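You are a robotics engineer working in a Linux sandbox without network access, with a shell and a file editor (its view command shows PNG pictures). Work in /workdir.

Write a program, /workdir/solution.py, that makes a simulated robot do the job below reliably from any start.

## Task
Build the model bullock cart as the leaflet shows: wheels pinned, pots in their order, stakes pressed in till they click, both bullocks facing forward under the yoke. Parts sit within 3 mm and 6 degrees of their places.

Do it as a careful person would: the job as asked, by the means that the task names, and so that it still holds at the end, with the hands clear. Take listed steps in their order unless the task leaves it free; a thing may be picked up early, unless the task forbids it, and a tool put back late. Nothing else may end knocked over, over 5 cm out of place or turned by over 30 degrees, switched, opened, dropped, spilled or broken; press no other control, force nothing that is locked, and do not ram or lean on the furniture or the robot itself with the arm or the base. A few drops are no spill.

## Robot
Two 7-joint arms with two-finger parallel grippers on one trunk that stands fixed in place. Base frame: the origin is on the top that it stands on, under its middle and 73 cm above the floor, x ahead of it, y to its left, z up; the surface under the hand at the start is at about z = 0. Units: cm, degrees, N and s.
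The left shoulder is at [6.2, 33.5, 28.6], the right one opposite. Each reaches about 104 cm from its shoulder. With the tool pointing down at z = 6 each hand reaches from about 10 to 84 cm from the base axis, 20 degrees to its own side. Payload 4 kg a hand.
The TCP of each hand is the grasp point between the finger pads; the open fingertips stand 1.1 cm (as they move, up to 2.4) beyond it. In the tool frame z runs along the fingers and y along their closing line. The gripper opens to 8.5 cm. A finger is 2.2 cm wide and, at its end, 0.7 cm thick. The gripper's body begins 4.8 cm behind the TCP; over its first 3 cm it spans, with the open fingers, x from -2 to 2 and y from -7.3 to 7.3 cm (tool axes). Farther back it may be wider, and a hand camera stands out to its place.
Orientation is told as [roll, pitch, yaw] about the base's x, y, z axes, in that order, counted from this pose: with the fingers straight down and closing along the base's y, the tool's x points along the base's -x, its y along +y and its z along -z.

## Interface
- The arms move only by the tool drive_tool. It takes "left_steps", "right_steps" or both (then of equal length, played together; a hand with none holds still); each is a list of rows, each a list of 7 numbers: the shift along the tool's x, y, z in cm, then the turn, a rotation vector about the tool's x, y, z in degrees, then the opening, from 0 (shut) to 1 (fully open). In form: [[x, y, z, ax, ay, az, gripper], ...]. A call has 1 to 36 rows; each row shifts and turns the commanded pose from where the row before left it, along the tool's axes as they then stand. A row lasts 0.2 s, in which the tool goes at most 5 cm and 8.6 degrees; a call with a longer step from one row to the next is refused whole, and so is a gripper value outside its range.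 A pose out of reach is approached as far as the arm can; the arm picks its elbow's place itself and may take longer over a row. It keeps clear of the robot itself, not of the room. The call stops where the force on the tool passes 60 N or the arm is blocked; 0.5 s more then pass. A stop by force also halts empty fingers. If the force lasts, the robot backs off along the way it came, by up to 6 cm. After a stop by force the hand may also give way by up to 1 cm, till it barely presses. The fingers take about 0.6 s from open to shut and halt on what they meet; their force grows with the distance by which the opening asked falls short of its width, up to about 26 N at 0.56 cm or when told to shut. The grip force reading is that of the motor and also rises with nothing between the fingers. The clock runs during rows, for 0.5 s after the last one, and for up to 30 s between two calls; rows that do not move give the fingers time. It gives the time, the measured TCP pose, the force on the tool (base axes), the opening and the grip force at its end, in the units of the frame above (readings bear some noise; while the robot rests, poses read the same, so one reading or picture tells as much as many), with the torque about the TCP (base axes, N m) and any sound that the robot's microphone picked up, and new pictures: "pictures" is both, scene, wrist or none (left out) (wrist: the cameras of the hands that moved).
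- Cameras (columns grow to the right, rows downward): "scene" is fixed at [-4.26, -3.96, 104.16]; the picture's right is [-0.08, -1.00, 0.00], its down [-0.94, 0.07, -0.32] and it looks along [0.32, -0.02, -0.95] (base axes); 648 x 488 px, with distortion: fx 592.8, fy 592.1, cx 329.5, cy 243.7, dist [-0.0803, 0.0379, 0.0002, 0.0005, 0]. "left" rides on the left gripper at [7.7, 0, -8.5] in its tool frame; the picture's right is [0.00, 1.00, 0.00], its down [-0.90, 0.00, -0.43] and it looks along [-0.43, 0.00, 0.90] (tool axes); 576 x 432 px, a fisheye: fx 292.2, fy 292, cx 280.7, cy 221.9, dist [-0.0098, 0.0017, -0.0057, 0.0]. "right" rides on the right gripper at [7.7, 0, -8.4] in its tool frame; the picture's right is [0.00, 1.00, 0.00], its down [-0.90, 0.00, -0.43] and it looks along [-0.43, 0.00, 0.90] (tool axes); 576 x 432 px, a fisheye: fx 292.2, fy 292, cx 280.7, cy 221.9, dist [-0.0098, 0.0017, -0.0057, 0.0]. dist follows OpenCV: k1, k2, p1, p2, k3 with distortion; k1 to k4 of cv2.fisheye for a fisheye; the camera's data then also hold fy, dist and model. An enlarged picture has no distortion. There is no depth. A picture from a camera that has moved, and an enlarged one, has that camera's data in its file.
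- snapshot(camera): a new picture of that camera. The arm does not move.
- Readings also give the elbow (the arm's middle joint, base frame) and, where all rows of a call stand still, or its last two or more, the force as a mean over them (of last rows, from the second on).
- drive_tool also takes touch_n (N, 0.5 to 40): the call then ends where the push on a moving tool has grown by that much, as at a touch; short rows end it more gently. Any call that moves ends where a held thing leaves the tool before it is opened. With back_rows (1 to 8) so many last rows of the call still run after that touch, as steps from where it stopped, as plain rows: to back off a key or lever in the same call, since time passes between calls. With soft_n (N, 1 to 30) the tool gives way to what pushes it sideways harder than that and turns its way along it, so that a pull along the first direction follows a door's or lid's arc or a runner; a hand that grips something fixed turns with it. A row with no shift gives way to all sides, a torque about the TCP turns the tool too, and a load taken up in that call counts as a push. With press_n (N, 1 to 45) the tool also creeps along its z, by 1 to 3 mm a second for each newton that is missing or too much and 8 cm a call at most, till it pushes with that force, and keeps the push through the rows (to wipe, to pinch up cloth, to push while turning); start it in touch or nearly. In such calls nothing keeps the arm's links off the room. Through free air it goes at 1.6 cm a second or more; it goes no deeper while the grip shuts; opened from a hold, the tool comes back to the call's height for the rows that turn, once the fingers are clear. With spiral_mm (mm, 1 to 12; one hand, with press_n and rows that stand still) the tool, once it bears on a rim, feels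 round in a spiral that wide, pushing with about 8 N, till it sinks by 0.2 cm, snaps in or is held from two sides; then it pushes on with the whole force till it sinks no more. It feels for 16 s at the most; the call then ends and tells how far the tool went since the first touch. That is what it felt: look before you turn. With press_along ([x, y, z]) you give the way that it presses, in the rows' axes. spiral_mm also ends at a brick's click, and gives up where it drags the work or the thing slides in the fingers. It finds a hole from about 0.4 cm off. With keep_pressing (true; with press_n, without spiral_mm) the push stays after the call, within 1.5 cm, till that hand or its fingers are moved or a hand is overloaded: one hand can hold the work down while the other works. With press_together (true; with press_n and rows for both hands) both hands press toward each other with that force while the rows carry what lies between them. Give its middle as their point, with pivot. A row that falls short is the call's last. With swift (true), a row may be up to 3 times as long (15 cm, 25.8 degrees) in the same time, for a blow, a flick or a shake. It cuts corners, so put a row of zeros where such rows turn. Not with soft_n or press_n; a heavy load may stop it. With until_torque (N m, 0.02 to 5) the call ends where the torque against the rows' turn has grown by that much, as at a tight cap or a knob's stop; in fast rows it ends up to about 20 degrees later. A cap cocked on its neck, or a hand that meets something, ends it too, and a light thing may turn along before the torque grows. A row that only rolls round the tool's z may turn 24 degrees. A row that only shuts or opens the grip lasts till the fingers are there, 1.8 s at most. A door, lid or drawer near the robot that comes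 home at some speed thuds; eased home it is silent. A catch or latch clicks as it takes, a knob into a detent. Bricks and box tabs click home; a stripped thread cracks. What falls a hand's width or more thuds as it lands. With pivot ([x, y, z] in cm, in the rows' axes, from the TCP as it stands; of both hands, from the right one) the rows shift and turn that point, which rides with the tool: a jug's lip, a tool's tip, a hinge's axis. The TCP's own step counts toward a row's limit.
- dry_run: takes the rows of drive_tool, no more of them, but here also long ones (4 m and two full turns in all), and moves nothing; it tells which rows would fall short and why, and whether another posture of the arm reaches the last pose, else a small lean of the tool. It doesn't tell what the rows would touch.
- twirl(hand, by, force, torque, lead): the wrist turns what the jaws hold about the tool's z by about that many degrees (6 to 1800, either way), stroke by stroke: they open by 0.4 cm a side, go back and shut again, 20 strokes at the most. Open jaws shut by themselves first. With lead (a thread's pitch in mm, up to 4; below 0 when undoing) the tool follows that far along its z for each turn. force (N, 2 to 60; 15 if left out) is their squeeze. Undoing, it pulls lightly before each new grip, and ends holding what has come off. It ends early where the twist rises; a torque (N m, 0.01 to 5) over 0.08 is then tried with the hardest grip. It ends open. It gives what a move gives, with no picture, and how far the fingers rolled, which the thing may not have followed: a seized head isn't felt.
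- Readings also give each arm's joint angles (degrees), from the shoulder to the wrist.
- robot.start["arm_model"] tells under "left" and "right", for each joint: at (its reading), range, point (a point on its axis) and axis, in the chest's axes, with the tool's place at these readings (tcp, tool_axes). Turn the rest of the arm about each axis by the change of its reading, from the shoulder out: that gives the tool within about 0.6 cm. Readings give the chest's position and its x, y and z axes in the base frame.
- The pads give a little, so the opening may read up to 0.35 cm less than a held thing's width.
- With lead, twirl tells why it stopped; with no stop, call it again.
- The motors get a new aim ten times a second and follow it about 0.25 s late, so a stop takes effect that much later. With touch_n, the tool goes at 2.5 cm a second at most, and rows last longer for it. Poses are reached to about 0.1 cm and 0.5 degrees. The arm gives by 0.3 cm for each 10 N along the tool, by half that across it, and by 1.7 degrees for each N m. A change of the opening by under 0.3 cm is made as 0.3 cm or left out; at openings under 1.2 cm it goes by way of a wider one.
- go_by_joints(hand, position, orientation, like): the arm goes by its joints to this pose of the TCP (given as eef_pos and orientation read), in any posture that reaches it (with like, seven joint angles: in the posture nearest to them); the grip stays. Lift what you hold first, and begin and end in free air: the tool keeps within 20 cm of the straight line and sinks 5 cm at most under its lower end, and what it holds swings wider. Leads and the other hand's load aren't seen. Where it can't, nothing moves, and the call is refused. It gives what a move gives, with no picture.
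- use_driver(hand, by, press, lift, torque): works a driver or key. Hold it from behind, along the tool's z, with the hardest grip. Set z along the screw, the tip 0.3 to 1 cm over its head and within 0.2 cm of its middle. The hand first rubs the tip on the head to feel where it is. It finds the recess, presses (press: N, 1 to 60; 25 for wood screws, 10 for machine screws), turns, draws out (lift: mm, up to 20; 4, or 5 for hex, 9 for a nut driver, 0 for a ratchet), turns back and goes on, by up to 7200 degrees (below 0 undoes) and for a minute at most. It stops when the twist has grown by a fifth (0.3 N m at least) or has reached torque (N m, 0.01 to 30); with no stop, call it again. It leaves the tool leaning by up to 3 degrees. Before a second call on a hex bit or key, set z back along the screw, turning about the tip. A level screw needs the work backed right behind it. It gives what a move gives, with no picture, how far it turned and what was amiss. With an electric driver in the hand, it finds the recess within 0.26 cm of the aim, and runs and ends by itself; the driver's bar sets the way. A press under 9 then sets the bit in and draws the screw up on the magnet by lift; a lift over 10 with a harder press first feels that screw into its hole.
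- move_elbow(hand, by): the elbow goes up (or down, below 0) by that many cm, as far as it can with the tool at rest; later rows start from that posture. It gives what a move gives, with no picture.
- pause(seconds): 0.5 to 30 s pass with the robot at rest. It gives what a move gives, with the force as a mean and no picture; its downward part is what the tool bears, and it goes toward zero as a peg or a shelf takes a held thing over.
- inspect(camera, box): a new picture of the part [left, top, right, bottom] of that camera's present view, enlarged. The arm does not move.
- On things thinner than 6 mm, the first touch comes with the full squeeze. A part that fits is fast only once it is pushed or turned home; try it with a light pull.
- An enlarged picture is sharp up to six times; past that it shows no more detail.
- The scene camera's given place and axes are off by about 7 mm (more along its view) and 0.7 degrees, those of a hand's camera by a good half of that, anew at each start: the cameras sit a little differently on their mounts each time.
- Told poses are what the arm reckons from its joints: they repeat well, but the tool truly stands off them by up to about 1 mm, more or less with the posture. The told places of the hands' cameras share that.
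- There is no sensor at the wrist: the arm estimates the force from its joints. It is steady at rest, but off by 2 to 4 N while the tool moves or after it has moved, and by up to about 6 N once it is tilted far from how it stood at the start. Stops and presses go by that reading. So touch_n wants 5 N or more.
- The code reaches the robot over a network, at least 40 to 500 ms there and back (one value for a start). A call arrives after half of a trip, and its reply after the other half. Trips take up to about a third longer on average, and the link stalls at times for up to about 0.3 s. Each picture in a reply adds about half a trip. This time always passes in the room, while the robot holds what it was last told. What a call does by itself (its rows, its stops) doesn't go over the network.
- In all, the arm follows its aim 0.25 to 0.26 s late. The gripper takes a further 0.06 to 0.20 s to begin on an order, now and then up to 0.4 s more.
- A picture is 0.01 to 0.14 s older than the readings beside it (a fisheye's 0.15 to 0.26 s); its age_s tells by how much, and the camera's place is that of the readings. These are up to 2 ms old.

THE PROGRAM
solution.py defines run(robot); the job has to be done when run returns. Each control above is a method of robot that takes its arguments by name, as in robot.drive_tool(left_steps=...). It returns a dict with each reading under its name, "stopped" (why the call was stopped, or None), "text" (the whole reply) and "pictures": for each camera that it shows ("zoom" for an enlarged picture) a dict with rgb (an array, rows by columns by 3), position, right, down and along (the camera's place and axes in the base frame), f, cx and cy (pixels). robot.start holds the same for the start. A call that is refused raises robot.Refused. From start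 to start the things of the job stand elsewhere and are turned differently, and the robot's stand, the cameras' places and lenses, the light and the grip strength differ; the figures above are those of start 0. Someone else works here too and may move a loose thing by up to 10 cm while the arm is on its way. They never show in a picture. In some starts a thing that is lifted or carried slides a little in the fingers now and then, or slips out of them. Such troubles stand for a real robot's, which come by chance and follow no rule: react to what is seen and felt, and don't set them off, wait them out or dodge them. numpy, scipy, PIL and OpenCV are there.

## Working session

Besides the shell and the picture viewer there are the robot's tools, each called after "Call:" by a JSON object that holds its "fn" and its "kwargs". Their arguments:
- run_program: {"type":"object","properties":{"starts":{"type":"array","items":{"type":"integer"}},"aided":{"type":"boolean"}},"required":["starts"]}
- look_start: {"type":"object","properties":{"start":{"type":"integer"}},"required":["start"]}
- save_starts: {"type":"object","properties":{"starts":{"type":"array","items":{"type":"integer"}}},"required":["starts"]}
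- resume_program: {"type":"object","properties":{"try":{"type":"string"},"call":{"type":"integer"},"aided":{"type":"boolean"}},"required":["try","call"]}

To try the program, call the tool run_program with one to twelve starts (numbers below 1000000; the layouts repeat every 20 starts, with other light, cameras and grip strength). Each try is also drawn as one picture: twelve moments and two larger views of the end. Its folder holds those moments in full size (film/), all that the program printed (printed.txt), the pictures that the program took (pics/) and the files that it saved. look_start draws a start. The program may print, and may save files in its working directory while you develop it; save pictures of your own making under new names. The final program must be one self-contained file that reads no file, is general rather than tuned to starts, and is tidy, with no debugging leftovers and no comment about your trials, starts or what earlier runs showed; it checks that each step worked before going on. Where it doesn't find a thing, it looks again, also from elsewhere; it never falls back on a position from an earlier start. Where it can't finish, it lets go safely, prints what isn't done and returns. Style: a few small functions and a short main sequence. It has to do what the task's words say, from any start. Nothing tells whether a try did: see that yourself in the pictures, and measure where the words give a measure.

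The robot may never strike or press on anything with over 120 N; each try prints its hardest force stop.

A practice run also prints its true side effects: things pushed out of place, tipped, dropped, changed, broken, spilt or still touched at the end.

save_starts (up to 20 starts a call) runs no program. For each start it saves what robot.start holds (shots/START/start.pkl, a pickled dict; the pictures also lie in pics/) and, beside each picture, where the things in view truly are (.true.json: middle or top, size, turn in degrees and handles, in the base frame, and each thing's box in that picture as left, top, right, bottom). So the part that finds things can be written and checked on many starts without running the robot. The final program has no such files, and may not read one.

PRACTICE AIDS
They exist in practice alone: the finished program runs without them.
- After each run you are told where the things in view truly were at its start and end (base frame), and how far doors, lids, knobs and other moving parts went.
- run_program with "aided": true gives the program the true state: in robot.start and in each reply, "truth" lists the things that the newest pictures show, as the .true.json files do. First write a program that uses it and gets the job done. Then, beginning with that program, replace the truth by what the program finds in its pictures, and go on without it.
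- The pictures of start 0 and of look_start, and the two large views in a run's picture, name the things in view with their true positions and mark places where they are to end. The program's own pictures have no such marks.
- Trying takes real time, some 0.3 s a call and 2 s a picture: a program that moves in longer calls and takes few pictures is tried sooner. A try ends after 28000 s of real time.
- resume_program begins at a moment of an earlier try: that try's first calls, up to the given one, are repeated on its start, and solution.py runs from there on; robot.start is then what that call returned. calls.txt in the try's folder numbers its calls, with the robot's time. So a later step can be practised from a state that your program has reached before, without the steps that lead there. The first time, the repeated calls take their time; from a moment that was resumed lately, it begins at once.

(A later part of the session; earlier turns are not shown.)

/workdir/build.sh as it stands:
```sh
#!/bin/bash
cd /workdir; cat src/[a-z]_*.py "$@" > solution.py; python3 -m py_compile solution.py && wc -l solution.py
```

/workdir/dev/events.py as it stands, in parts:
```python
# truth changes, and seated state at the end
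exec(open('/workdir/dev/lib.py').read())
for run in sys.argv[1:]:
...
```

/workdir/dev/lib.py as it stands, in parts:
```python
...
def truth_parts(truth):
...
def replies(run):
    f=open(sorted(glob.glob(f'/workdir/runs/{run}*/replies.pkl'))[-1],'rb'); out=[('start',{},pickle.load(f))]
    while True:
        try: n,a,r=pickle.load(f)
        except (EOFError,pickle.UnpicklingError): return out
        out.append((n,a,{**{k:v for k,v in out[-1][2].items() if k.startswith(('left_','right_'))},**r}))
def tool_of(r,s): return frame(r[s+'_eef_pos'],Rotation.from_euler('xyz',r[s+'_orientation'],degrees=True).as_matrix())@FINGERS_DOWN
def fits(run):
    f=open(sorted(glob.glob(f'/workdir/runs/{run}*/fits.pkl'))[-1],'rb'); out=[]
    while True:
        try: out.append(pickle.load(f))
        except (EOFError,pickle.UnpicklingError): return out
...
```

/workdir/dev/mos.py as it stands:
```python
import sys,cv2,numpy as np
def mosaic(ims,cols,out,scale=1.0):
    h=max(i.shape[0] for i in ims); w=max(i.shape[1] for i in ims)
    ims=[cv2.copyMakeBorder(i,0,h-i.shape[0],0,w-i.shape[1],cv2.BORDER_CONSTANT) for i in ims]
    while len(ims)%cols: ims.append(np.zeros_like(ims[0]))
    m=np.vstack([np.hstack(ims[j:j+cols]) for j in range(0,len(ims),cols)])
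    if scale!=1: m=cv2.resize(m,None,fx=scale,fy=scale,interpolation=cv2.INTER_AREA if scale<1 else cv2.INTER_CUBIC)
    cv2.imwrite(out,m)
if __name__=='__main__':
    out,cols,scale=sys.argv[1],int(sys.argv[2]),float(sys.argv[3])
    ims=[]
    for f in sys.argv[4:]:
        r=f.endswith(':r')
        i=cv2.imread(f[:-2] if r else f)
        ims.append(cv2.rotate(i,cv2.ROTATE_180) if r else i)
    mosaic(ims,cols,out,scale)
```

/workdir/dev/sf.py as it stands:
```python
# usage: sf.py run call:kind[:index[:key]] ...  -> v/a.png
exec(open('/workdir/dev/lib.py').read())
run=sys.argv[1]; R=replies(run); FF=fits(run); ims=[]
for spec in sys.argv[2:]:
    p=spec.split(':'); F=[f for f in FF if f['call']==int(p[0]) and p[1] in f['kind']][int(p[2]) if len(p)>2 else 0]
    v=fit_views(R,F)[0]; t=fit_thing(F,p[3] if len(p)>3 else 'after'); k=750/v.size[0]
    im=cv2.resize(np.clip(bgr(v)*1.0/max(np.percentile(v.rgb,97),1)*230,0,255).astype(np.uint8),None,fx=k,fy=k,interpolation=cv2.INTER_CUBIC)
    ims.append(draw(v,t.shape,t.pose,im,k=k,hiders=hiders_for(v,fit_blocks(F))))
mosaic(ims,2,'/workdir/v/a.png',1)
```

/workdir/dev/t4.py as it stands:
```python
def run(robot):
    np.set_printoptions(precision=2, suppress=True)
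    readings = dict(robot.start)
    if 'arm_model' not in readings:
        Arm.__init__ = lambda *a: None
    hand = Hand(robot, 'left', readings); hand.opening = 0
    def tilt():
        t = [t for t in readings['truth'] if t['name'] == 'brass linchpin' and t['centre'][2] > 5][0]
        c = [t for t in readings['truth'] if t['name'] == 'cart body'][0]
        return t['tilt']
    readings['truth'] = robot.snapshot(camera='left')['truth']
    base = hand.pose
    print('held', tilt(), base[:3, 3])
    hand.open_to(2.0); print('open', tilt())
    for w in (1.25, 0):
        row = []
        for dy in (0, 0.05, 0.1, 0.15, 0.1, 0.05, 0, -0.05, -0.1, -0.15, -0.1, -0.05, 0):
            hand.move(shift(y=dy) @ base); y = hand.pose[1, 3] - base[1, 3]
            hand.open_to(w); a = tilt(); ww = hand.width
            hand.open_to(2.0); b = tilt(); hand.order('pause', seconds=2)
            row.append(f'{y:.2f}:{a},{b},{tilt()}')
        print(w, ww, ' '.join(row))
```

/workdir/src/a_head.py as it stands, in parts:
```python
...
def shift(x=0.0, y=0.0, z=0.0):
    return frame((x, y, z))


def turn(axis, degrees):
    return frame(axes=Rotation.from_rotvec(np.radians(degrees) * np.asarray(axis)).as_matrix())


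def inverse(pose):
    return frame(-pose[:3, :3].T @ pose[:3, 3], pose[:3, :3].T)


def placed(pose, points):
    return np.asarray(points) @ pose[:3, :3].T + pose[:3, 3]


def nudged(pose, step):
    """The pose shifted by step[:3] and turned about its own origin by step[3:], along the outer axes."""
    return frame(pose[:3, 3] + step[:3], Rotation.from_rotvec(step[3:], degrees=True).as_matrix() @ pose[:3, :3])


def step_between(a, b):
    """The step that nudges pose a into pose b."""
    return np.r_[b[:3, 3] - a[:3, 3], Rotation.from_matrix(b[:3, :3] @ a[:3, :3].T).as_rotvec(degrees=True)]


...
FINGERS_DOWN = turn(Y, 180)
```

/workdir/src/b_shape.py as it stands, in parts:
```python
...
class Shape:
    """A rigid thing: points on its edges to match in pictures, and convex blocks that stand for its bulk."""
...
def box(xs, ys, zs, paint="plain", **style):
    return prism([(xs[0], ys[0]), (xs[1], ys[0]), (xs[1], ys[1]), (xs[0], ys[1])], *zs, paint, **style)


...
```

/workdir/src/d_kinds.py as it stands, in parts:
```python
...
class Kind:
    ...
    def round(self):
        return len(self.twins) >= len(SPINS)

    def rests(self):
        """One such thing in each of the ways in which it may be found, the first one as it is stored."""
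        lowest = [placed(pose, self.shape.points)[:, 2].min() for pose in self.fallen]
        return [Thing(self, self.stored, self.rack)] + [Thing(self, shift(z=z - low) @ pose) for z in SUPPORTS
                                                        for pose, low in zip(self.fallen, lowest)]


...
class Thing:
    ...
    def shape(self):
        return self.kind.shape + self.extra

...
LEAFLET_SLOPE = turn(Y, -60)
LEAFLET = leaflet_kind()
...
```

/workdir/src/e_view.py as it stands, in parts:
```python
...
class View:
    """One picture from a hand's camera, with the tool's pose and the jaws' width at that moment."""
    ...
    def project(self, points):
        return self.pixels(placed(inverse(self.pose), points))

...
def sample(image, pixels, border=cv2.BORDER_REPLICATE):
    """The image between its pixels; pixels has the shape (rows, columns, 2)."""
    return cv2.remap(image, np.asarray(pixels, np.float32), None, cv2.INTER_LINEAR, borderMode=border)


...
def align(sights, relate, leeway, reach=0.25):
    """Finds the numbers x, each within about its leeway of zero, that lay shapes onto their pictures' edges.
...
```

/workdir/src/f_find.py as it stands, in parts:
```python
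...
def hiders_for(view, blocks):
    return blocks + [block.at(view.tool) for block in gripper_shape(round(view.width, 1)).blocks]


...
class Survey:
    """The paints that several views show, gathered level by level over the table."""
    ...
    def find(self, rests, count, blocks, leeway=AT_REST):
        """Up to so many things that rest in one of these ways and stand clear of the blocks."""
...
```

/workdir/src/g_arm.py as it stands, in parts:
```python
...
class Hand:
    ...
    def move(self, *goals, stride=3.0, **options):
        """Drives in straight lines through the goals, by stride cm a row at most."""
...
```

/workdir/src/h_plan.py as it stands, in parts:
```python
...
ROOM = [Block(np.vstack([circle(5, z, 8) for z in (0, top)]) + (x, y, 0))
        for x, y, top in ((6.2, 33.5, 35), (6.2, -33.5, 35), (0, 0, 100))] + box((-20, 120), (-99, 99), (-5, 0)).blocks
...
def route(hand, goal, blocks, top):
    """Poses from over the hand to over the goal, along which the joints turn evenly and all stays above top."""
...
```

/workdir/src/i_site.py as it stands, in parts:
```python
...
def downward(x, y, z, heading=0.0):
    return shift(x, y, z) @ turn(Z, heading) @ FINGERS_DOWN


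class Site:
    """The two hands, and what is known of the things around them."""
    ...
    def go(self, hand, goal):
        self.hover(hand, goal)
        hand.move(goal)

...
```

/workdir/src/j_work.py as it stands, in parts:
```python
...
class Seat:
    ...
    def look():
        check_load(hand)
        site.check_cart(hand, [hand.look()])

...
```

View /workdir/runs/014_start2/film.png

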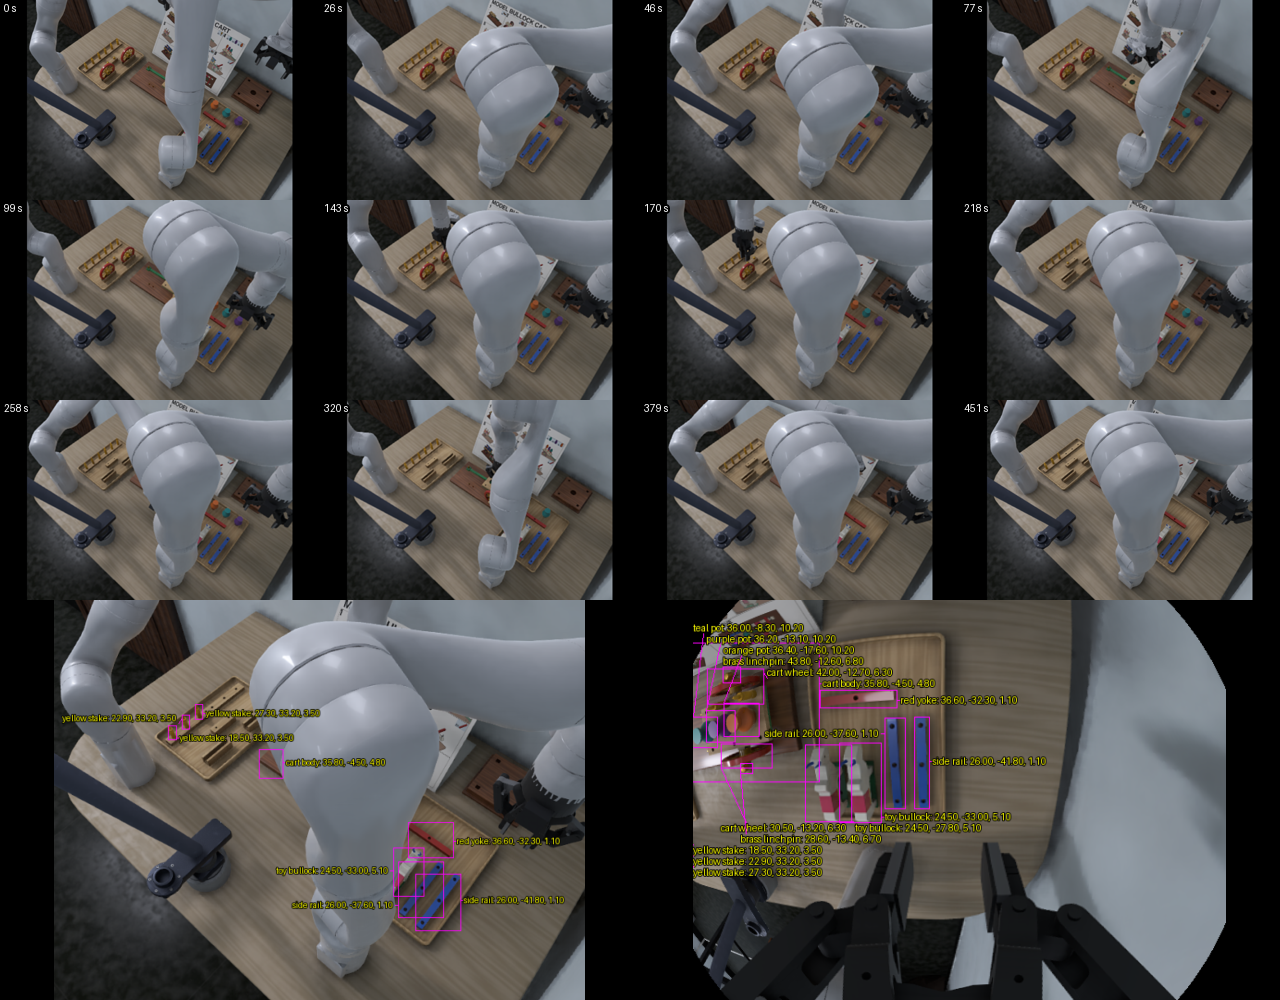

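```bash
cd /workdir && grep -B14 -m1 Traceback runs/014_start2/log.txt | cut -c1-170; echo; grep -B12 -m1 Traceback runs/014_start7/log.txt | cut -c1-170; python3 - <<'E'
exec(open('/workdir/dev/lib.py').read())
for run in ('014_start2','014_start7'):
    R=replies(run)
    print(R[-1][2]['text'][:900])
    print([ (r[2].get('left_grasp_force'),r[2].get('right_grasp_force')) for r in R[-5:]])
E
```

```text
   #271 l 4r {'press_n': 20} [ 39.12 -12.84  15.38] [-0.5  0.3 92.8] F [-1.   3.2 17.6] w 0.0  heard: snap
   #272 l 4r  [ 39.2  -12.69  19.62] [ 0.8  0.3 92.4] F [-0.7  0.3 -0.3] w 0.0 
== fill stake [ 6.  -3.2  8.5] call 272
   #273 l 1r  [ 39.17 -12.72  19.6 ] [ 0.8  0.2 92.4] F [-1.   0.4  0.1] w 2.48 
   #274 l 20r  [32.02 33.45 17.23] [  -0.1  -14.5 -150. ] F [ 0.8 -0.4 -0.2] w 2.48 
   #275 l 3r  [32.12 33.41 10.27] [  -0.1  -15.4 -150.1] F [-0.3 -1.1 -0.6] w 2.48 
   #276 snapshot left 
  fit stake mark 0.68 at [31.7  33.25  1.5 ] step [-0.05  0.02 -0.   -0.11  0.04  0.  ]
   #277 l 1r  [32.13 33.48  7.3 ] [   0.2  -15.1 -150.1] F [0.7 1.2 0.8] w 2.48 
   #278 l 4r {'touch_n': 9} [31.99 33.41  5.26] [  -0.1  -15.2 -149.8] F [ 2.8 -0.6  2.1] w 2.48 
   #279 l 1r  [32.01 33.41  5.29] [  -0.1  -15.1 -149.8] F [ 2.5 -0.4  2.4] w 1.21 
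   #280 l 3r  [32.02 33.44  8.37] [  -0.1  -15.1 -149.8] F [-1.7 -0.9 -1.6] w 1.21 
   #281 l 4r  [32.05 33.37 19.09] [  -0.1  -15.  -149.8] F [-0.4 -0.2 -2.1] w 1.21 
   #282 l 18r  [39.39 -6.68 18.98] [  -0.1  -14.7 -162.3] F [-0.1  0.7 -0.2] w 0.0 stopped in row 18 (left hand): the held thing left the tool; heard: thud
Traceback (most recent call last):

  fit bullock mark 0.77 at [ 41.89 -18.66   1.51] step [ 0.    0.01  0.06 -0.63  0.24 -0.45]
   #459 r 4r  [ 41.94 -18.57  13.57] [  0.3 -15.8  89.4] F [-1.5  1.7 -1.2] w 2.8 
== fill yoke [18.3  0.   8.1] call 459
   #460 r 2r  [ 41.95 -18.57  17.19] [  0.3 -15.7  89.3] F [-2.   0.7 -1.2] w 2.8 
   #461 r 9r  [ 40.84 -43.74  17.06] [-0.1  0.  96.7] F [-1.3  2.6 -1.8] w 2.8 
   #462 r 3r  [ 40.85 -43.8    8.29] [ 0.   0.1 96.7] F [-2.8  1.6 -0.6] w 2.8 
   #463 snapshot right 
  fit yoke mark 0.66 at [ 40.86 -43.89   0.6 ] step [ 0.01 -0.13 -0.   -0.03 -0.01 -0.07]
   #464 r 1r  [ 40.84 -43.89   5.37] [ 0.1  0.1 96.7] F [-0.5 -0.2  0.5] w 2.8 
   #465 r 5r {'touch_n': 9} [ 40.87 -43.87   3.41] [ 0.   0.1 96.7] F [-0.4  1.6  0.4] w 2.8 
   #466 r 1r  [ 40.87 -43.87   3.39] [ 0.3  0.5 96.7] F [-1.5  2.3 -0.5] w 0.0 
   #467 r 4r  [ 40.88 -43.9    6.43] [ 0.3  0.5 96.7] F [-2.2  2.2 -0.9] w 0.0 
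Traceback (most recent call last):
clock: 450.8
left_eef_pos: [39.39, -6.68, 18.98]
left_orientation: [-0.1, -14.7, -162.3]
left_ft_force: [-0.1, 0.7, -0.2]
left_wrist_torque: [0.02, 0.0, -0.01]
left_width: 0.0
left_grasp_force: 16.8
left_joint angles: [30.4, 41.1, -22.3, 73.6, 1.1, 73.6, -66.4]
left_elbow: [30.01, 19.62, 60.41]
right_eef_pos: [29.98, -45.93, 32.1]
right_orientation: [0.3, 0.1, 179.8]
right_ft_force: [1.5, 0.5, -2.2]
right_wrist_torque: [-0.02, 0.33, 0.01]
right_width: 3.37
right_grasp_force: 0.1
right_joint angles: [-10.3, -5.3, 16.3, 108.8, 1.8, 76.1, 26.0]
right_elbow: [2.29, -32.91, 70.51]
left joints allow a turn about the tool's z of: [280.0, -130.0]
chest position: [-0.0, 0.0, 28.56]
chest axes: [[1.0, 0.0, 0.0], [0.0, 1.0, 0.0], [0.0, 0.0, 1.0]]
heard: thud
stopped in row 18 (left hand): the held thing left the tool; the commanded pose is now the measured one
[(0.1, 0.1), (21.1, 0.0), (21.3, 0.0), (20.3, 0.0), (16.8, 0.1)]
clock: 672.9
left_eef_pos: [29.83, 45.92, 31.94]
left_orientation: [-0.2, 0.2, -179.9]
left_ft_force: [-0.5, 0.3, -0.8]
left_wrist_torque: [0.04, -0.11, 0.0]
left_width: 0.0
left_grasp_force: 28.1
left_joint angles: [-17.8, -5.2, 9.8, 109.1, 1.0, 75.8, 27.3]
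left_elbow: [2.29, 32.41, 70.51]
right_eef_pos: [40.88, -43.9, 6.43]
right_orientation: [0.3, 0.5, 96.7]
right_ft_force: [-2.2, 2.2, -0.9]
right_wrist_torque: [-0.31, -0.25, -0.18]
right_width: 0.0
right_grasp_force: 27.5
right_joint angles: [-8.9, 30.5, 11.0, 120.9, -10.1, 29.5, -56.0]
right_elbow: [27.09, -36.88, 64.78]
right joints allow a turn about the tool's z of: [180.0, -310.0]
chest position: [-0.01, 0.0, 28.58]
chest axes: [[1.0, 0.0, 0.0], [0.0, 1.0, 0.0], [0.0, 0.0, 1.0]]
[(27.8, 0.1), (28.3, 0.2), (28.7, 0.0), (28.4, 27.4), (28.1, 27.5)]
```

```bash
cd /workdir && python3 - <<'E'
exec(open('/workdir/dev/lib.py').read())
R=replies('014_start7')
for i in [0]+list(range(455,len(R))):
    print(i,R[i][0],[(t['centre'],t.get('yaw'),t.get('tilt'),t.get('size')) for t in R[i][2].get('truth',[]) if 'yoke' in t['name']], R[i][2]['right_width'])
print(R[466][1], R[466][2]['text'][-300:])
E
python3 dev/sf.py 014_start7 463:yoke
```

```text
0 start [([40.9, -43.8, 1.1], 7.0, 0, [1.4, 11.6, 1.0])] 8.53
455 drive_tool [([40.9, -43.8, 1.1], 7.0, 0, [1.4, 11.6, 1.0])] 2.0
456 drive_tool [([40.9, -43.8, 1.1], 7.0, 0, [1.4, 11.6, 1.0])] 2.8
457 snapshot [([40.9, -43.8, 1.1], 7.0, 0, [1.4, 11.6, 1.0])] 2.8
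458 inspect [([40.9, -43.8, 1.1], 7.0, 0, [1.4, 11.6, 1.0])] 2.8
459 drive_tool [([40.9, -43.8, 1.1], 7.0, 0, [1.4, 11.6, 1.0])] 2.8
460 drive_tool [([40.9, -43.8, 1.1], 7.0, 0, [1.4, 11.6, 1.0])] 2.8
461 drive_tool [([40.9, -43.8, 1.1], 7.0, 0, [1.4, 11.6, 1.0])] 2.8
462 drive_tool [([40.9, -43.8, 1.1], 7.0, 0, [1.4, 11.6, 1.0])] 2.8
463 snapshot [([40.9, -43.8, 1.1], 7.0, 0, [1.4, 11.6, 1.0])] 2.8
464 drive_tool [([36.2, -44.2, 1.1], 7.0, 0, [1.4, 11.6, 1.0])] 2.8
465 drive_tool [([33.2, -44.4, 1.1], 1.0, 0, [1.4, 11.6, 1.0])] 2.8
466 drive_tool [([33.2, -44.4, 1.1], 1.0, 0, [1.4, 11.6, 1.0])] 0.0
467 drive_tool [([33.2, -44.4, 1.1], 1.0, 0, [1.4, 11.6, 1.0])] 0.0
{'right_steps': [[0.0, 0.0, 0.0, 0.0, 0.0, 0.0, 0.0]]} idth: 0.0
right_grasp_force: 27.4
right_joint angles: [-10.3, 34.8, 9.2, 121.9, -11.4, 24.1, -55.0]
right_elbow: [29.59, -37.79, 63.11]
right joints allow a turn about the tool's z of: [180.0, -310.0]
chest position: [-0.01, 0.0, 28.58]
chest axes: [[1.0, 0.0, 0.0], [0.0, 1.0, 0.0], [0.0, 0.0, 1.0]]
```

View /workdir/v/a.png

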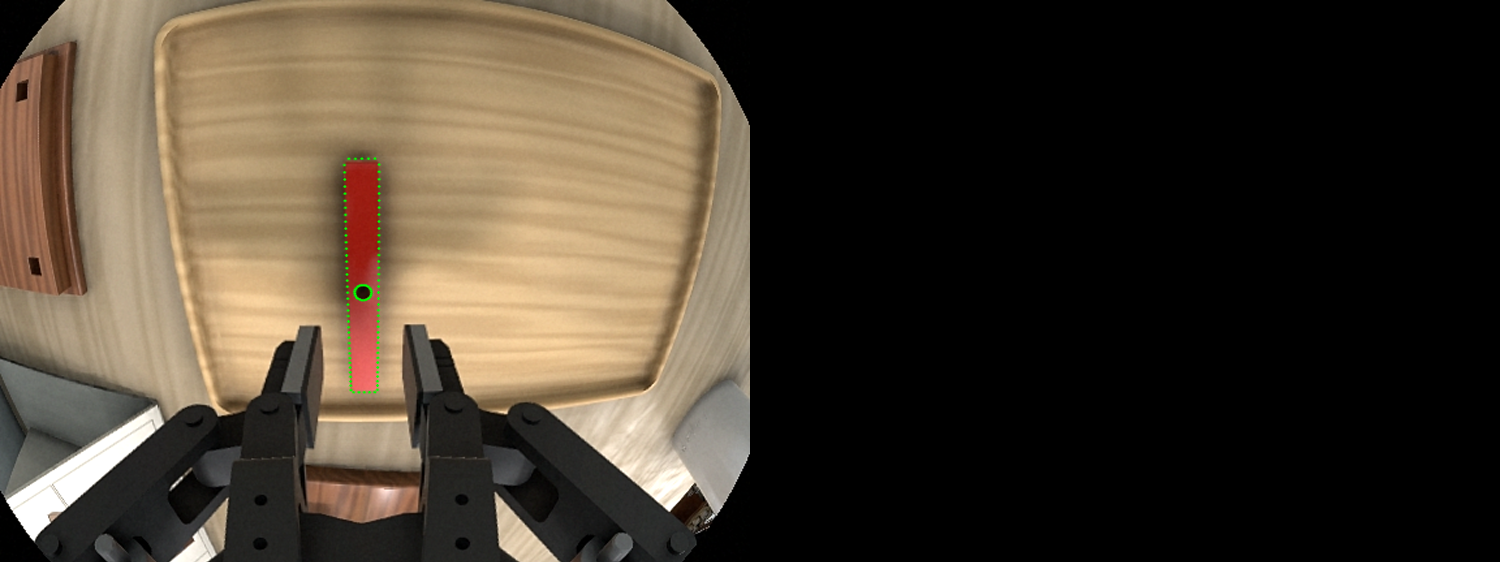

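```bash
cd /workdir && python3 - <<'E'
exec(open('/workdir/dev/lib.py').read())
import base64
R=replies('014_start2'); st={k:v for k,v in R[0][2].items() if k in('arm_model',)}
open('dev/t5.py','w').write('''
import pickle, base64
def run(robot):
    robot.start.update(pickle.loads(base64.b64decode(%r)))
    robot.start.setdefault("pictures", {})
    print(sorted(robot.start))
    site = Site(robot); L, R = site.hands
    L.move(shift(z=8) @ L.pose)
    for x, y, h in ((38, -6, 180), (30, -8, 90), (36, 6, 180)):
        site.go(L, downward(x, y, 22, h)); L.look()
    robot.snapshot(camera="scene")
    M = np.array([26, 0, 24.0])
    for tiltL, tiltR, hl, hr in ((45, 45, 90, -90), (45, 45, 180, 180), (80, 10, 90, 180)):
        L.opening = R.opening = 1.2
        a = shift(*M) @ turn(X, -tiltL) @ turn(Z, hl) @ FINGERS_DOWN @ shift(z=-2.55)
        b = shift(*M) @ turn(X, tiltR) @ turn(Z, hr) @ FINGERS_DOWN @ shift(z=-2.55)
        try:
            for hand, p in ((L, a), (R, b)):
                path = route(hand, p @ shift(z=-8), ROOM, 20); hand.move(*path); hand.move(p @ shift(z=-8))
            L.move(a)
            for d in (6, 4, 3, 2.2, 1.7):
                g = b @ shift(z=-d); R.move(g)
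                print(tiltL, tiltR, hl, hr, d, step_between(g, R.pose).round(2), np.round(R.readings["right_ft_force"], 1), R.readings["text"].splitlines()[-1][:100])
            R.look(); robot.snapshot(camera="scene")
        except Exception as e: print(tiltL, tiltR, hl, hr, repr(e))
        R.move(R.pose @ shift(z=-8)); L.move(L.pose @ shift(z=-8))
'''%base64.b64encode(pickle.dumps(st)))
E
./build.sh dev/t5.py
```

```text
1227 solution.py
```

Call:
{"fn": "resume_program", "kwargs": {"try": "014_start2", "call": 282, "aided": true}}

```text
start 2: the program ran to its end; ended at 516 s after 44 calls; force stops 0; side effects: none; picture: runs/015_start2/film.png
truly, at the start (base frame, cm): cart body middle [35.8, -4.5, 4.8], turned 93.0 degrees; cart wheel middle [22.6, 21.0, 5.1], turned 0.0 degrees; brass linchpin middle [27.4, 26.5, 2.2], turned 0.0 degrees; side rail middle [26.0, -41.8, 1.1], turned 0.0 degrees; toy bullock middle [24.5, -33.0, 5.1], turned 0.0 degrees; cart wheel middle [36.6, 21.1, 5.1], turned 0.0 degrees; brass linchpin middle [31.8, 26.5, 2.2], turned 0.0 degrees; side rail middle [26.0, -37.6, 1.1], turned 0.0 degrees; toy bullock middle [24.5, -27.8, 5.1], turned 0.0 degrees; orange pot middle [41.5, -28.6, 3.1], turned 0.0 degrees; purple pot middle [41.5, -41.0, 3.1], turned 0.0 degrees; teal pot middle [41.5, -34.8, 3.1], turned 0.0 degrees; red yoke middle [36.6, -32.3, 1.1], turned 0.0 degrees; yellow stake middle [18.6, 33.2, 3.5], turned 0.0 degrees; yellow stake middle [23.0, 33.2, 3.5], turned 0.0 degrees; yellow stake middle [27.4, 33.2, 3.5], turned 0.0 degrees
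truly, at the end (base frame, cm): cart body middle [35.8, -4.5, 4.8], turned 93.0 degrees; cart wheel middle [30.5, -13.2, 6.3], turned -88.0 degrees; brass linchpin middle [28.6, -13.4, 6.7], turned -178.0 degrees; side rail middle [26.0, -41.8, 1.1], turned 0.0 degrees; toy bullock middle [24.5, -33.0, 5.1], turned 0.0 degrees; cart wheel middle [42.0, -12.7, 6.3], turned -87.0 degrees; brass linchpin middle [43.8, -12.6, 6.8], turned 17.0 degrees; side rail middle [26.0, -37.6, 1.1], turned 0.0 degrees; toy bullock middle [24.5, -27.8, 5.1], turned 0.0 degrees; orange pot middle [36.4, -17.6, 10.2], turned 18.0 degrees; purple pot middle [36.2, -13.1, 10.2], turned 47.0 degrees; teal pot middle [36.0, -8.3, 10.2], turned 48.0 degrees; red yoke middle [36.6, -32.3, 1.1], turned 0.0 degrees; yellow stake middle [18.5, 33.2, 3.5], turned 0.0 degrees; yellow stake middle [22.9, 33.2, 3.5], turned 0.0 degrees; yellow stake middle [27.3, 33.2, 3.5], turned 0.0 degrees
['arm_model', 'chest axes', 'chest position', 'clock', 'heard', "left joints allow a turn about the tool's z of", 'left_eef_pos', 'left_elbow', 'left_ft_force', 'left_grasp_force', 'left_joint angles', 'left_orientation', 'left_width', 'left_wrist_torque', 'pictures', 'right_eef_pos', 'right_elbow', 'right_ft_force', 'right_grasp_force', 'right_joint angles', 'right_orientation', 'right_width', 'right_wrist_torque', 'stopped', 'stopped in row 18 (left hand)', 'text', 'truth']
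45 45 90 -90 6 [ 0.05 -0.01  0.04  0.    0.14  0.04] [ 0.4 -2.9 -1.8] chest axes: [[1.0, 0.0, 0.0], [0.0, 1.0, 0.0], [0.0, 0.0, 1.0]]
45 45 90 -90 4 [ 0.   -0.07 -0.03  0.    0.14  0.04] [ 1.2 -1.2 -4.2] chest axes: [[1.0, 0.0, 0.0], [0.0, 1.0, 0.0], [0.0, 0.0, 1.0]]
45 45 90 -90 3 [-0.07  0.04 -0.   -0.1  -0.5   0.11] [ 1.1 -1.4 -2.9] chest axes: [[1.0, 0.0, 0.0], [0.0, 1.0, 0.0], [0.0, 0.0, 1.0]]
45 45 90 -90 2.2 [ 0.09 -0.01 -0.01  0.    0.14  0.04] [ 0.5 -1.7 -2.1] chest axes: [[1.0, 0.0, 0.0], [0.0, 1.0, 0.0], [0.0, 0.0, 1.0]]
45 45 90 -90 1.7 [-0.04  0.06  0.    0.    0.14  0.04] [ 0.8 -2.7 -3.4] chest axes: [[1.0, 0.0, 0.0], [0.0, 1.0, 0.0], [0.0, 0.0, 1.0]]
45 45 180 180 6 [-0.01 -0.05 -0.01 -0.3   0.2   0.  ] [ 0.9 -1.4 -1.4] chest axes: [[1.0, 0.0, 0.0], [0.0, 1.0, 0.0], [0.0, 0.0, 1.0]]
45 45 180 180 4 [-0.04  0.02 -0.07  0.   -0.2   0.1 ] [-0.6 -0.3 -2.2] chest axes: [[1.0, 0.0, 0.0], [0.0, 1.0, 0.0], [0.0, 0.0, 1.0]]
45 45 180 180 3 [ 0.05  0.    0.07  0.3   0.4  -0.4 ] [ 1.  -2.  -3.6] chest axes: [[1.0, 0.0, 0.0], [0.0, 1.0, 0.0], [0.0, 0.0, 1.0]]
45 45 180 180 2.2 [-0.01  0.02  0.   -0.2  -0.2   0.3 ] [ 0.6 -1.4 -2.1] chest axes: [[1.0, 0.0, 0.0], [0.0, 1.0, 0.0], [0.0, 0.0, 1.0]]
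45 45 180 180 1.7 [ 0.   -0.01  0.03 -0.2  -0.2  -0.2 ] [ 1.  -2.6 -2.2] chest axes: [[1.0, 0.0, 0.0], [0.0, 1.0, 0.0], [0.0, 0.0, 1.0]]
80 10 90 180 Trouble('the left hand cannot reach [26.  10.4 25.8]')
```

```bash
cd /workdir && ls runs/015_start2/pics | head -40 && python3 dev/mos.py v/a.png 2 1.2 $(ls runs/015_start2/pics/*left.png | tail -3) $(ls runs/015_start2/pics/*scene.png | tail -1)
```

```text
326_left.json
326_left.png
330_left.json
330_left.png
335_left.json
335_left.png
336_scene.json
336_scene.png
347_right.json
347_right.png
348_scene.json
348_scene.png
361_right.json
361_right.png
362_scene.json
362_scene.png
```

View /workdir/v/a.png

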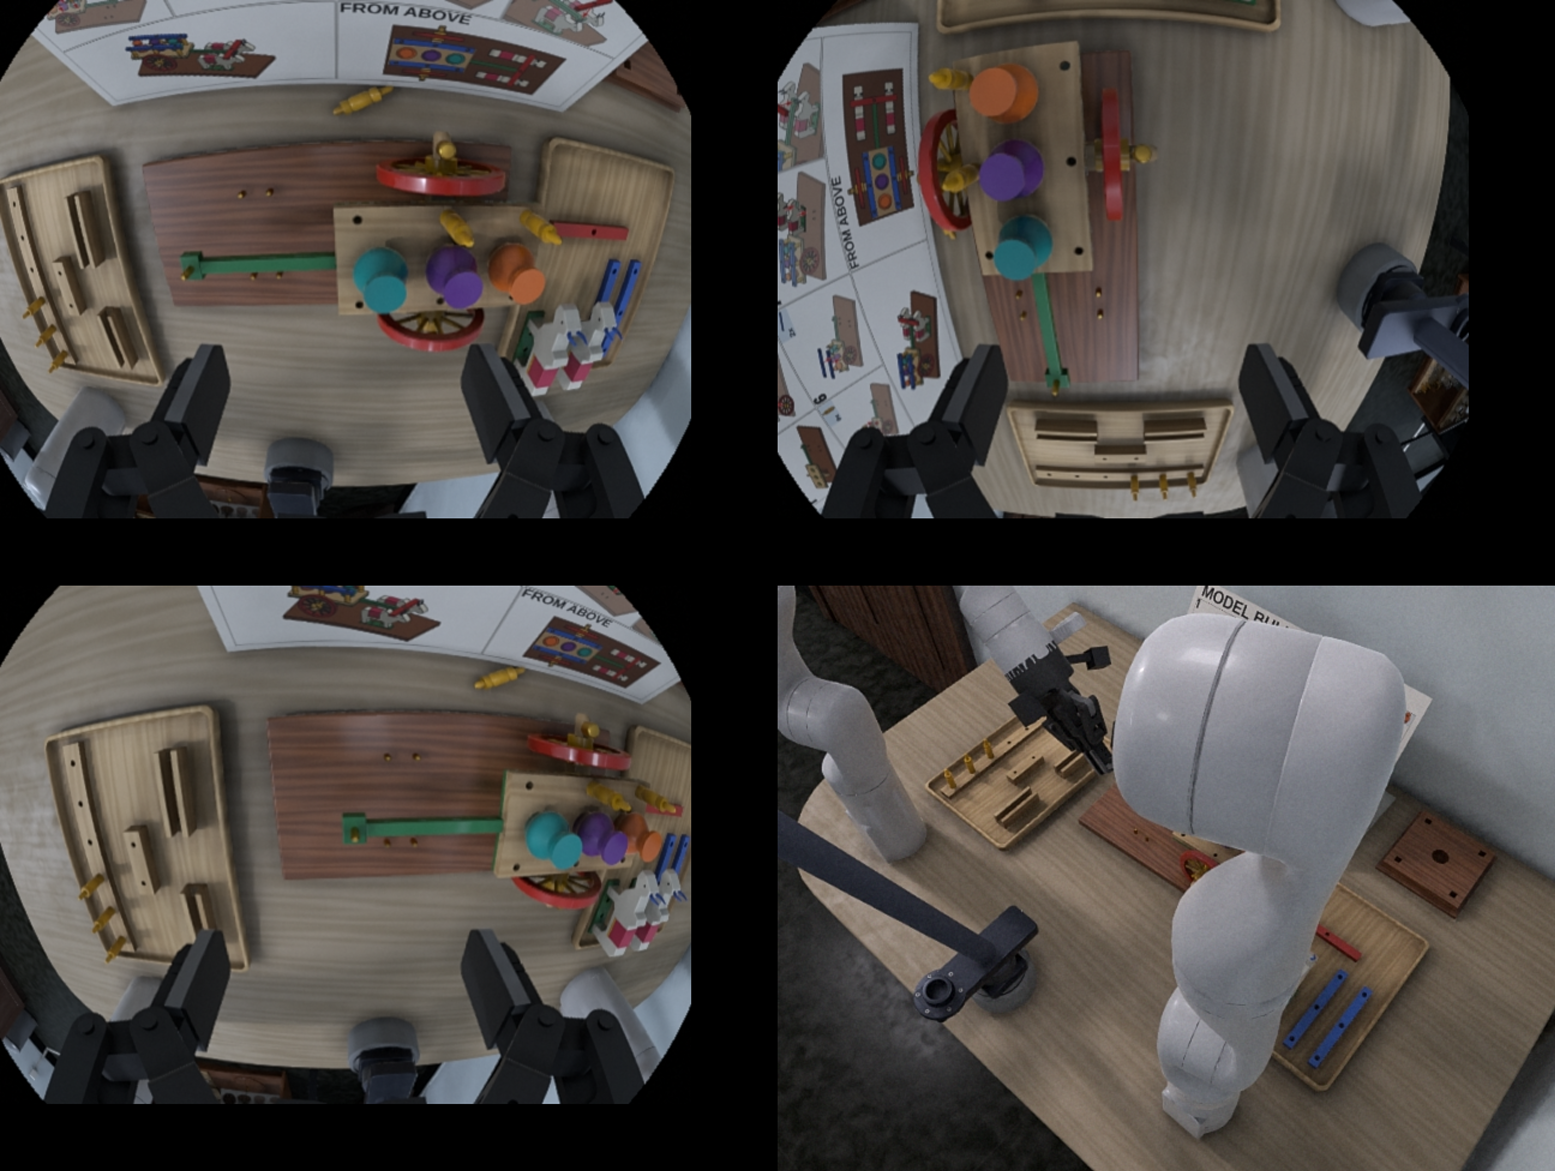

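```bash
cd /workdir && python3 - <<'E'
exec(open('/workdir/dev/lib.py').read())
# relative layout of the trays' contents in all 20 layouts
for n in range(0,20):
    T=[]
    for f in glob.glob(f'shots/{n}/pics/*.true.json'):
        j=json.load(open(f)); T+=j if isinstance(j,list) else j.get('things',j.get('truth',[]))
    P=truth_parts(T)
    def rel(ref,ks):
        return ' '.join('%s(%.1f,%.1f)'%(k[:2],*placed(inverse(ref),p[:3,3])[:2]) for k,p in sorted(P,key=lambda a:(a[0],a[1][0,3])) if k in ks)
    y=[p for k,p in P if k=='yoke']; w=sorted([p for k,p in P if k=='wheel'],key=lambda p:p[0,3])
    if n%3==0: print(n, rel(w[0]@turn(X,-90),('wheel','pin')) if w else '', '|', rel(y[0]@turn(Z,-90),('rail','bullock','orange pot','purple pot','teal pot')) if y else '')
R=replies('014_start7'); F=fits('014_start7')
snaps=[i for i,r in enumerate(R) if r[0]=='snapshot'][:14]
mt={}
for f in F:
    i,tool,pose,w,tint=f['views'][0]
    if i: mt[R[i][1]['camera']]=(inverse(tool)@pose,tint)
V=[View(R[i][2]['pictures'][R[i][1]['camera']],tool_of(R[i][2],R[i][1]['camera']),mt[R[i][1]['camera']][0],8.5,mt[R[i][1]['camera']][1]) for i in snaps]
print([(i,v.tool[:3,3].round()) for i,v in zip(snaps,V)])
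def rect(v,x0,x1,y0,y1,z,k=22):
    g=np.stack(np.meshgrid(np.arange(x1,x0,-1/k),np.arange(y1,y0,-1/k),indexing='ij'),-1); p=np.dstack([g,np.full(g.shape[:2],z)])
    im=cv2.cvtColor(np.clip(sample(v.rgb,v.project(p),cv2.BORDER_CONSTANT)*1.3,0,255).astype(np.uint8),cv2.COLOR_RGB2BGR)
    for x in range(x0,x1,5): cv2.putText(im,str(x),(0,int((x1-x)*k)),0,0.4,(0,255,0)); cv2.line(im,(0,int((x1-x)*k)),(30,int((x1-x)*k)),(0,255,0))
    for y in range(y0,y1,5): cv2.putText(im,str(y),(int((y1-y)*k),12),0,0.4,(0,255,0)); cv2.line(im,(int((y1-y)*k),0),(int((y1-y)*k),30),(0,255,0))
    return im
mosaic([rect(V[12],15,55,5,35,2.0),rect(V[9],15,55,-60,-30,2.0)],2,'v/a.png')
E
```

```text
0 pi(4.8,5.4) pi(9.3,5.4) wh(0.0,-0.0) wh(14.1,-0.1) | bu(-13.9,-0.7) bu(-13.9,4.5) or(4.9,3.7) pu(4.9,-8.7) ra(-10.6,-9.5) ra(-10.6,-5.3) te(4.9,-2.5)
3 pi(4.8,5.5) pi(9.2,5.5) wh(0.0,0.0) wh(14.0,0.0) | bu(-13.9,4.6) bu(-13.9,-0.7) or(4.9,3.7) pu(4.9,-8.7) ra(-10.6,-5.2) ra(-10.6,-9.4) te(4.9,-2.4)
6 pi(4.8,5.5) pi(9.2,5.6) wh(0.0,0.0) wh(14.0,0.0) | bu(-14.0,-0.8) bu(-14.0,4.4) or(4.8,3.7) pu(5.0,-8.7) ra(-10.5,-9.6) ra(-10.6,-5.4) te(4.8,-2.5)
9 pi(4.7,5.4) pi(9.1,5.5) wh(0.0,0.0) wh(13.9,-0.0) | bu(-13.9,-0.7) bu(-13.9,4.5) or(4.9,3.7) pu(4.9,-8.7) ra(-10.6,-9.5) ra(-10.6,-5.3) te(4.9,-2.5)
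12 pi(4.8,5.5) pi(9.2,5.5) wh(0.0,0.0) wh(14.0,0.0) | bu(-13.9,-0.7) bu(-13.9,4.5) or(4.9,3.7) pu(4.9,-8.7) ra(-10.6,-9.5) ra(-10.6,-5.3) te(4.9,-2.5)
15 pi(4.8,5.5) pi(9.2,5.5) wh(0.0,0.0) wh(14.0,0.0) | bu(-13.9,-0.7) bu(-13.9,4.5) or(4.9,3.7) pu(4.9,-8.7) ra(-10.6,-9.5) ra(-10.6,-5.3) te(4.9,-2.5)
18 pi(4.8,5.4) pi(9.2,5.4) wh(0.0,0.0) wh(14.0,-0.1) | bu(-13.9,-0.7) bu(-13.9,4.5) or(4.9,3.7) pu(4.9,-8.7) ra(-10.6,-9.5) ra(-10.6,-5.3) te(4.9,-2.5)
[(4, array([38., 18., 35.])), (10, array([ 38., -34.,  35.])), (16, array([33., -4., 20.])), (20, array([38.,  1., 20.])), (24, array([41., -4., 20.])), (30, array([33., -5., 20.])), (34, array([38.,  0., 20.])), (39, array([41., -4., 20.])), (43, array([ 33., -35.,  24.])), (47, array([ 41., -43.,  24.])), (51, array([ 33., -51.,  24.])), (57, array([33.,  9., 24.])), (61, array([41., 17., 24.])), (65, array([33., 25., 24.]))]
```

View /workdir/v/a.png

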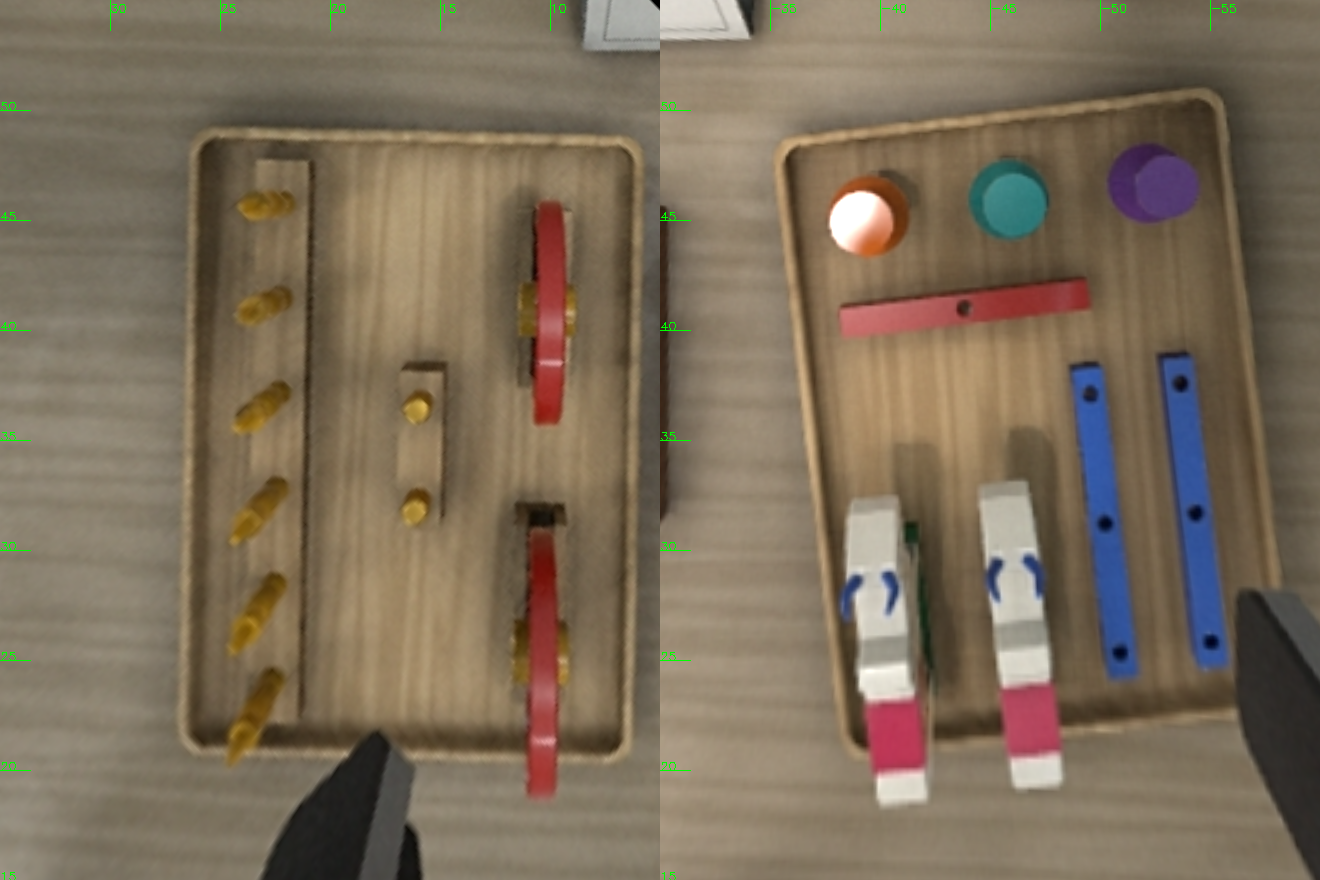

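```bash
cd /workdir && cat > dev/survey2.py <<'E'
exec(open('/workdir/dev/lib.py').read())
def run_views(run,n=14):
    R=replies(run); F=fits(run)
    snaps=[i for i,r in enumerate(R) if r[0]=='snapshot'][:n]; mt={}
    for f in F:
        i,tool,pose,w,tint=f['views'][0]
        if i: mt[R[i][1]['camera']]=(inverse(tool)@pose,tint)
    sd=lambda i:R[i][1]['camera']
    return R,[View(R[i][2]['pictures'][sd(i)],tool_of(R[i][2],sd(i)),mt[sd(i)][0],8.5,mt[sd(i)][1]) for i in snaps]
E
python3 - <<'E'
exec(open('/workdir/dev/survey2.py').read())
R,V=run_views('014_start7')
side=lambda a,t: box((-a,a),(-t/2,t/2),(-1.4,0),spacing=0.5)
for name,c,h,views in (('L',(34.8,16.3),-1,V[11:14]+V[:1]+V[3:4]),('R',(35.7,-46.7),7,V[8:11]+V[1:2])):
    P=shift(*c,2.0)@turn(Z,h)
    def rel(x):
        Q=nudged(P,[x[0],x[1],x[2],0,0,x[3]]); L=14.05+x[4]; W=10.05+x[5]
        ps=[Q@shift(0,W),Q@shift(0,-W),Q@shift(L)@turn(Z,90),Q@shift(-L)@turn(Z,90)]
        return [(v.pose,p) for v in views for p in ps]
    for t in (0.4,0.5,0.6):
        top=lambda a:(lambda s:Shape(s.edges[s.points[:,2]>-0.01],s.blocks))(side(a,t))
        sights=[(v,s,hiders_for(v,[])) for v in views for s in (top(13),top(13),top(9),top(9))]
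        x,ag=align(sights,rel,[1,1,1,2,1,1],0.5); print(name,t,x,round(ag,2),placed(nudged(P,[x[0],x[1],x[2],0,0,x[3]]),[0,0,0]))
T=truth_parts(R[0][2]['truth']); print([(k,p[:2,3]) for k,p in T if k in('wheel','yoke','pin')])
leaf=Survey(V).find(LEAFLET.rests(),1,[])[0]
g=np.stack(np.meshgrid(np.arange(12,0,-1/30),np.arange(21,-21,-1/30),indexing='ij'),-1); p=placed(leaf.pose@LEAFLET_SLOPE,np.dstack([g,np.zeros(g.shape[:2])]))
ims=[cv2.cvtColor(np.clip(sample(v.rgb,v.project(p),cv2.BORDER_CONSTANT)*1.2,0,255).astype(np.uint8),cv2.COLOR_RGB2BGR) for v in (V[2],V[1])]
mosaic(ims,1,'v/a.png')
E
```

```text
L 0.4 [-0.22 -0.11 -0.37 -0.07  0.16 -0.02] 0.79 [34.58 16.19  1.63]
L 0.5 [-0.23 -0.15 -0.37 -0.09  0.17 -0.05] 0.8 [34.57 16.15  1.63]
L 0.6 [-0.22  0.05 -0.21 -0.19  0.11  0.17] 0.72 [34.58 16.35  1.79]
R 0.4 [-0.16 -0.27 -0.43 -0.23  0.19  0.2 ] 0.86 [ 35.54 -46.97   1.57]
R 0.5 [-0.16 -0.25 -0.38 -0.24  0.18  0.19] 0.87 [ 35.54 -46.95   1.62]
R 0.6 [-0.18 -0.21 -0.31 -0.24  0.16  0.19] 0.77 [ 35.52 -46.91   1.69]
[('wheel', array([27.6, 10.5])), ('pin', array([32.5, 15.9])), ('wheel', array([41.6, 10.2])), ('pin', array([36.9, 15.8])), ('yoke', array([ 40.9, -43.8]))]
```

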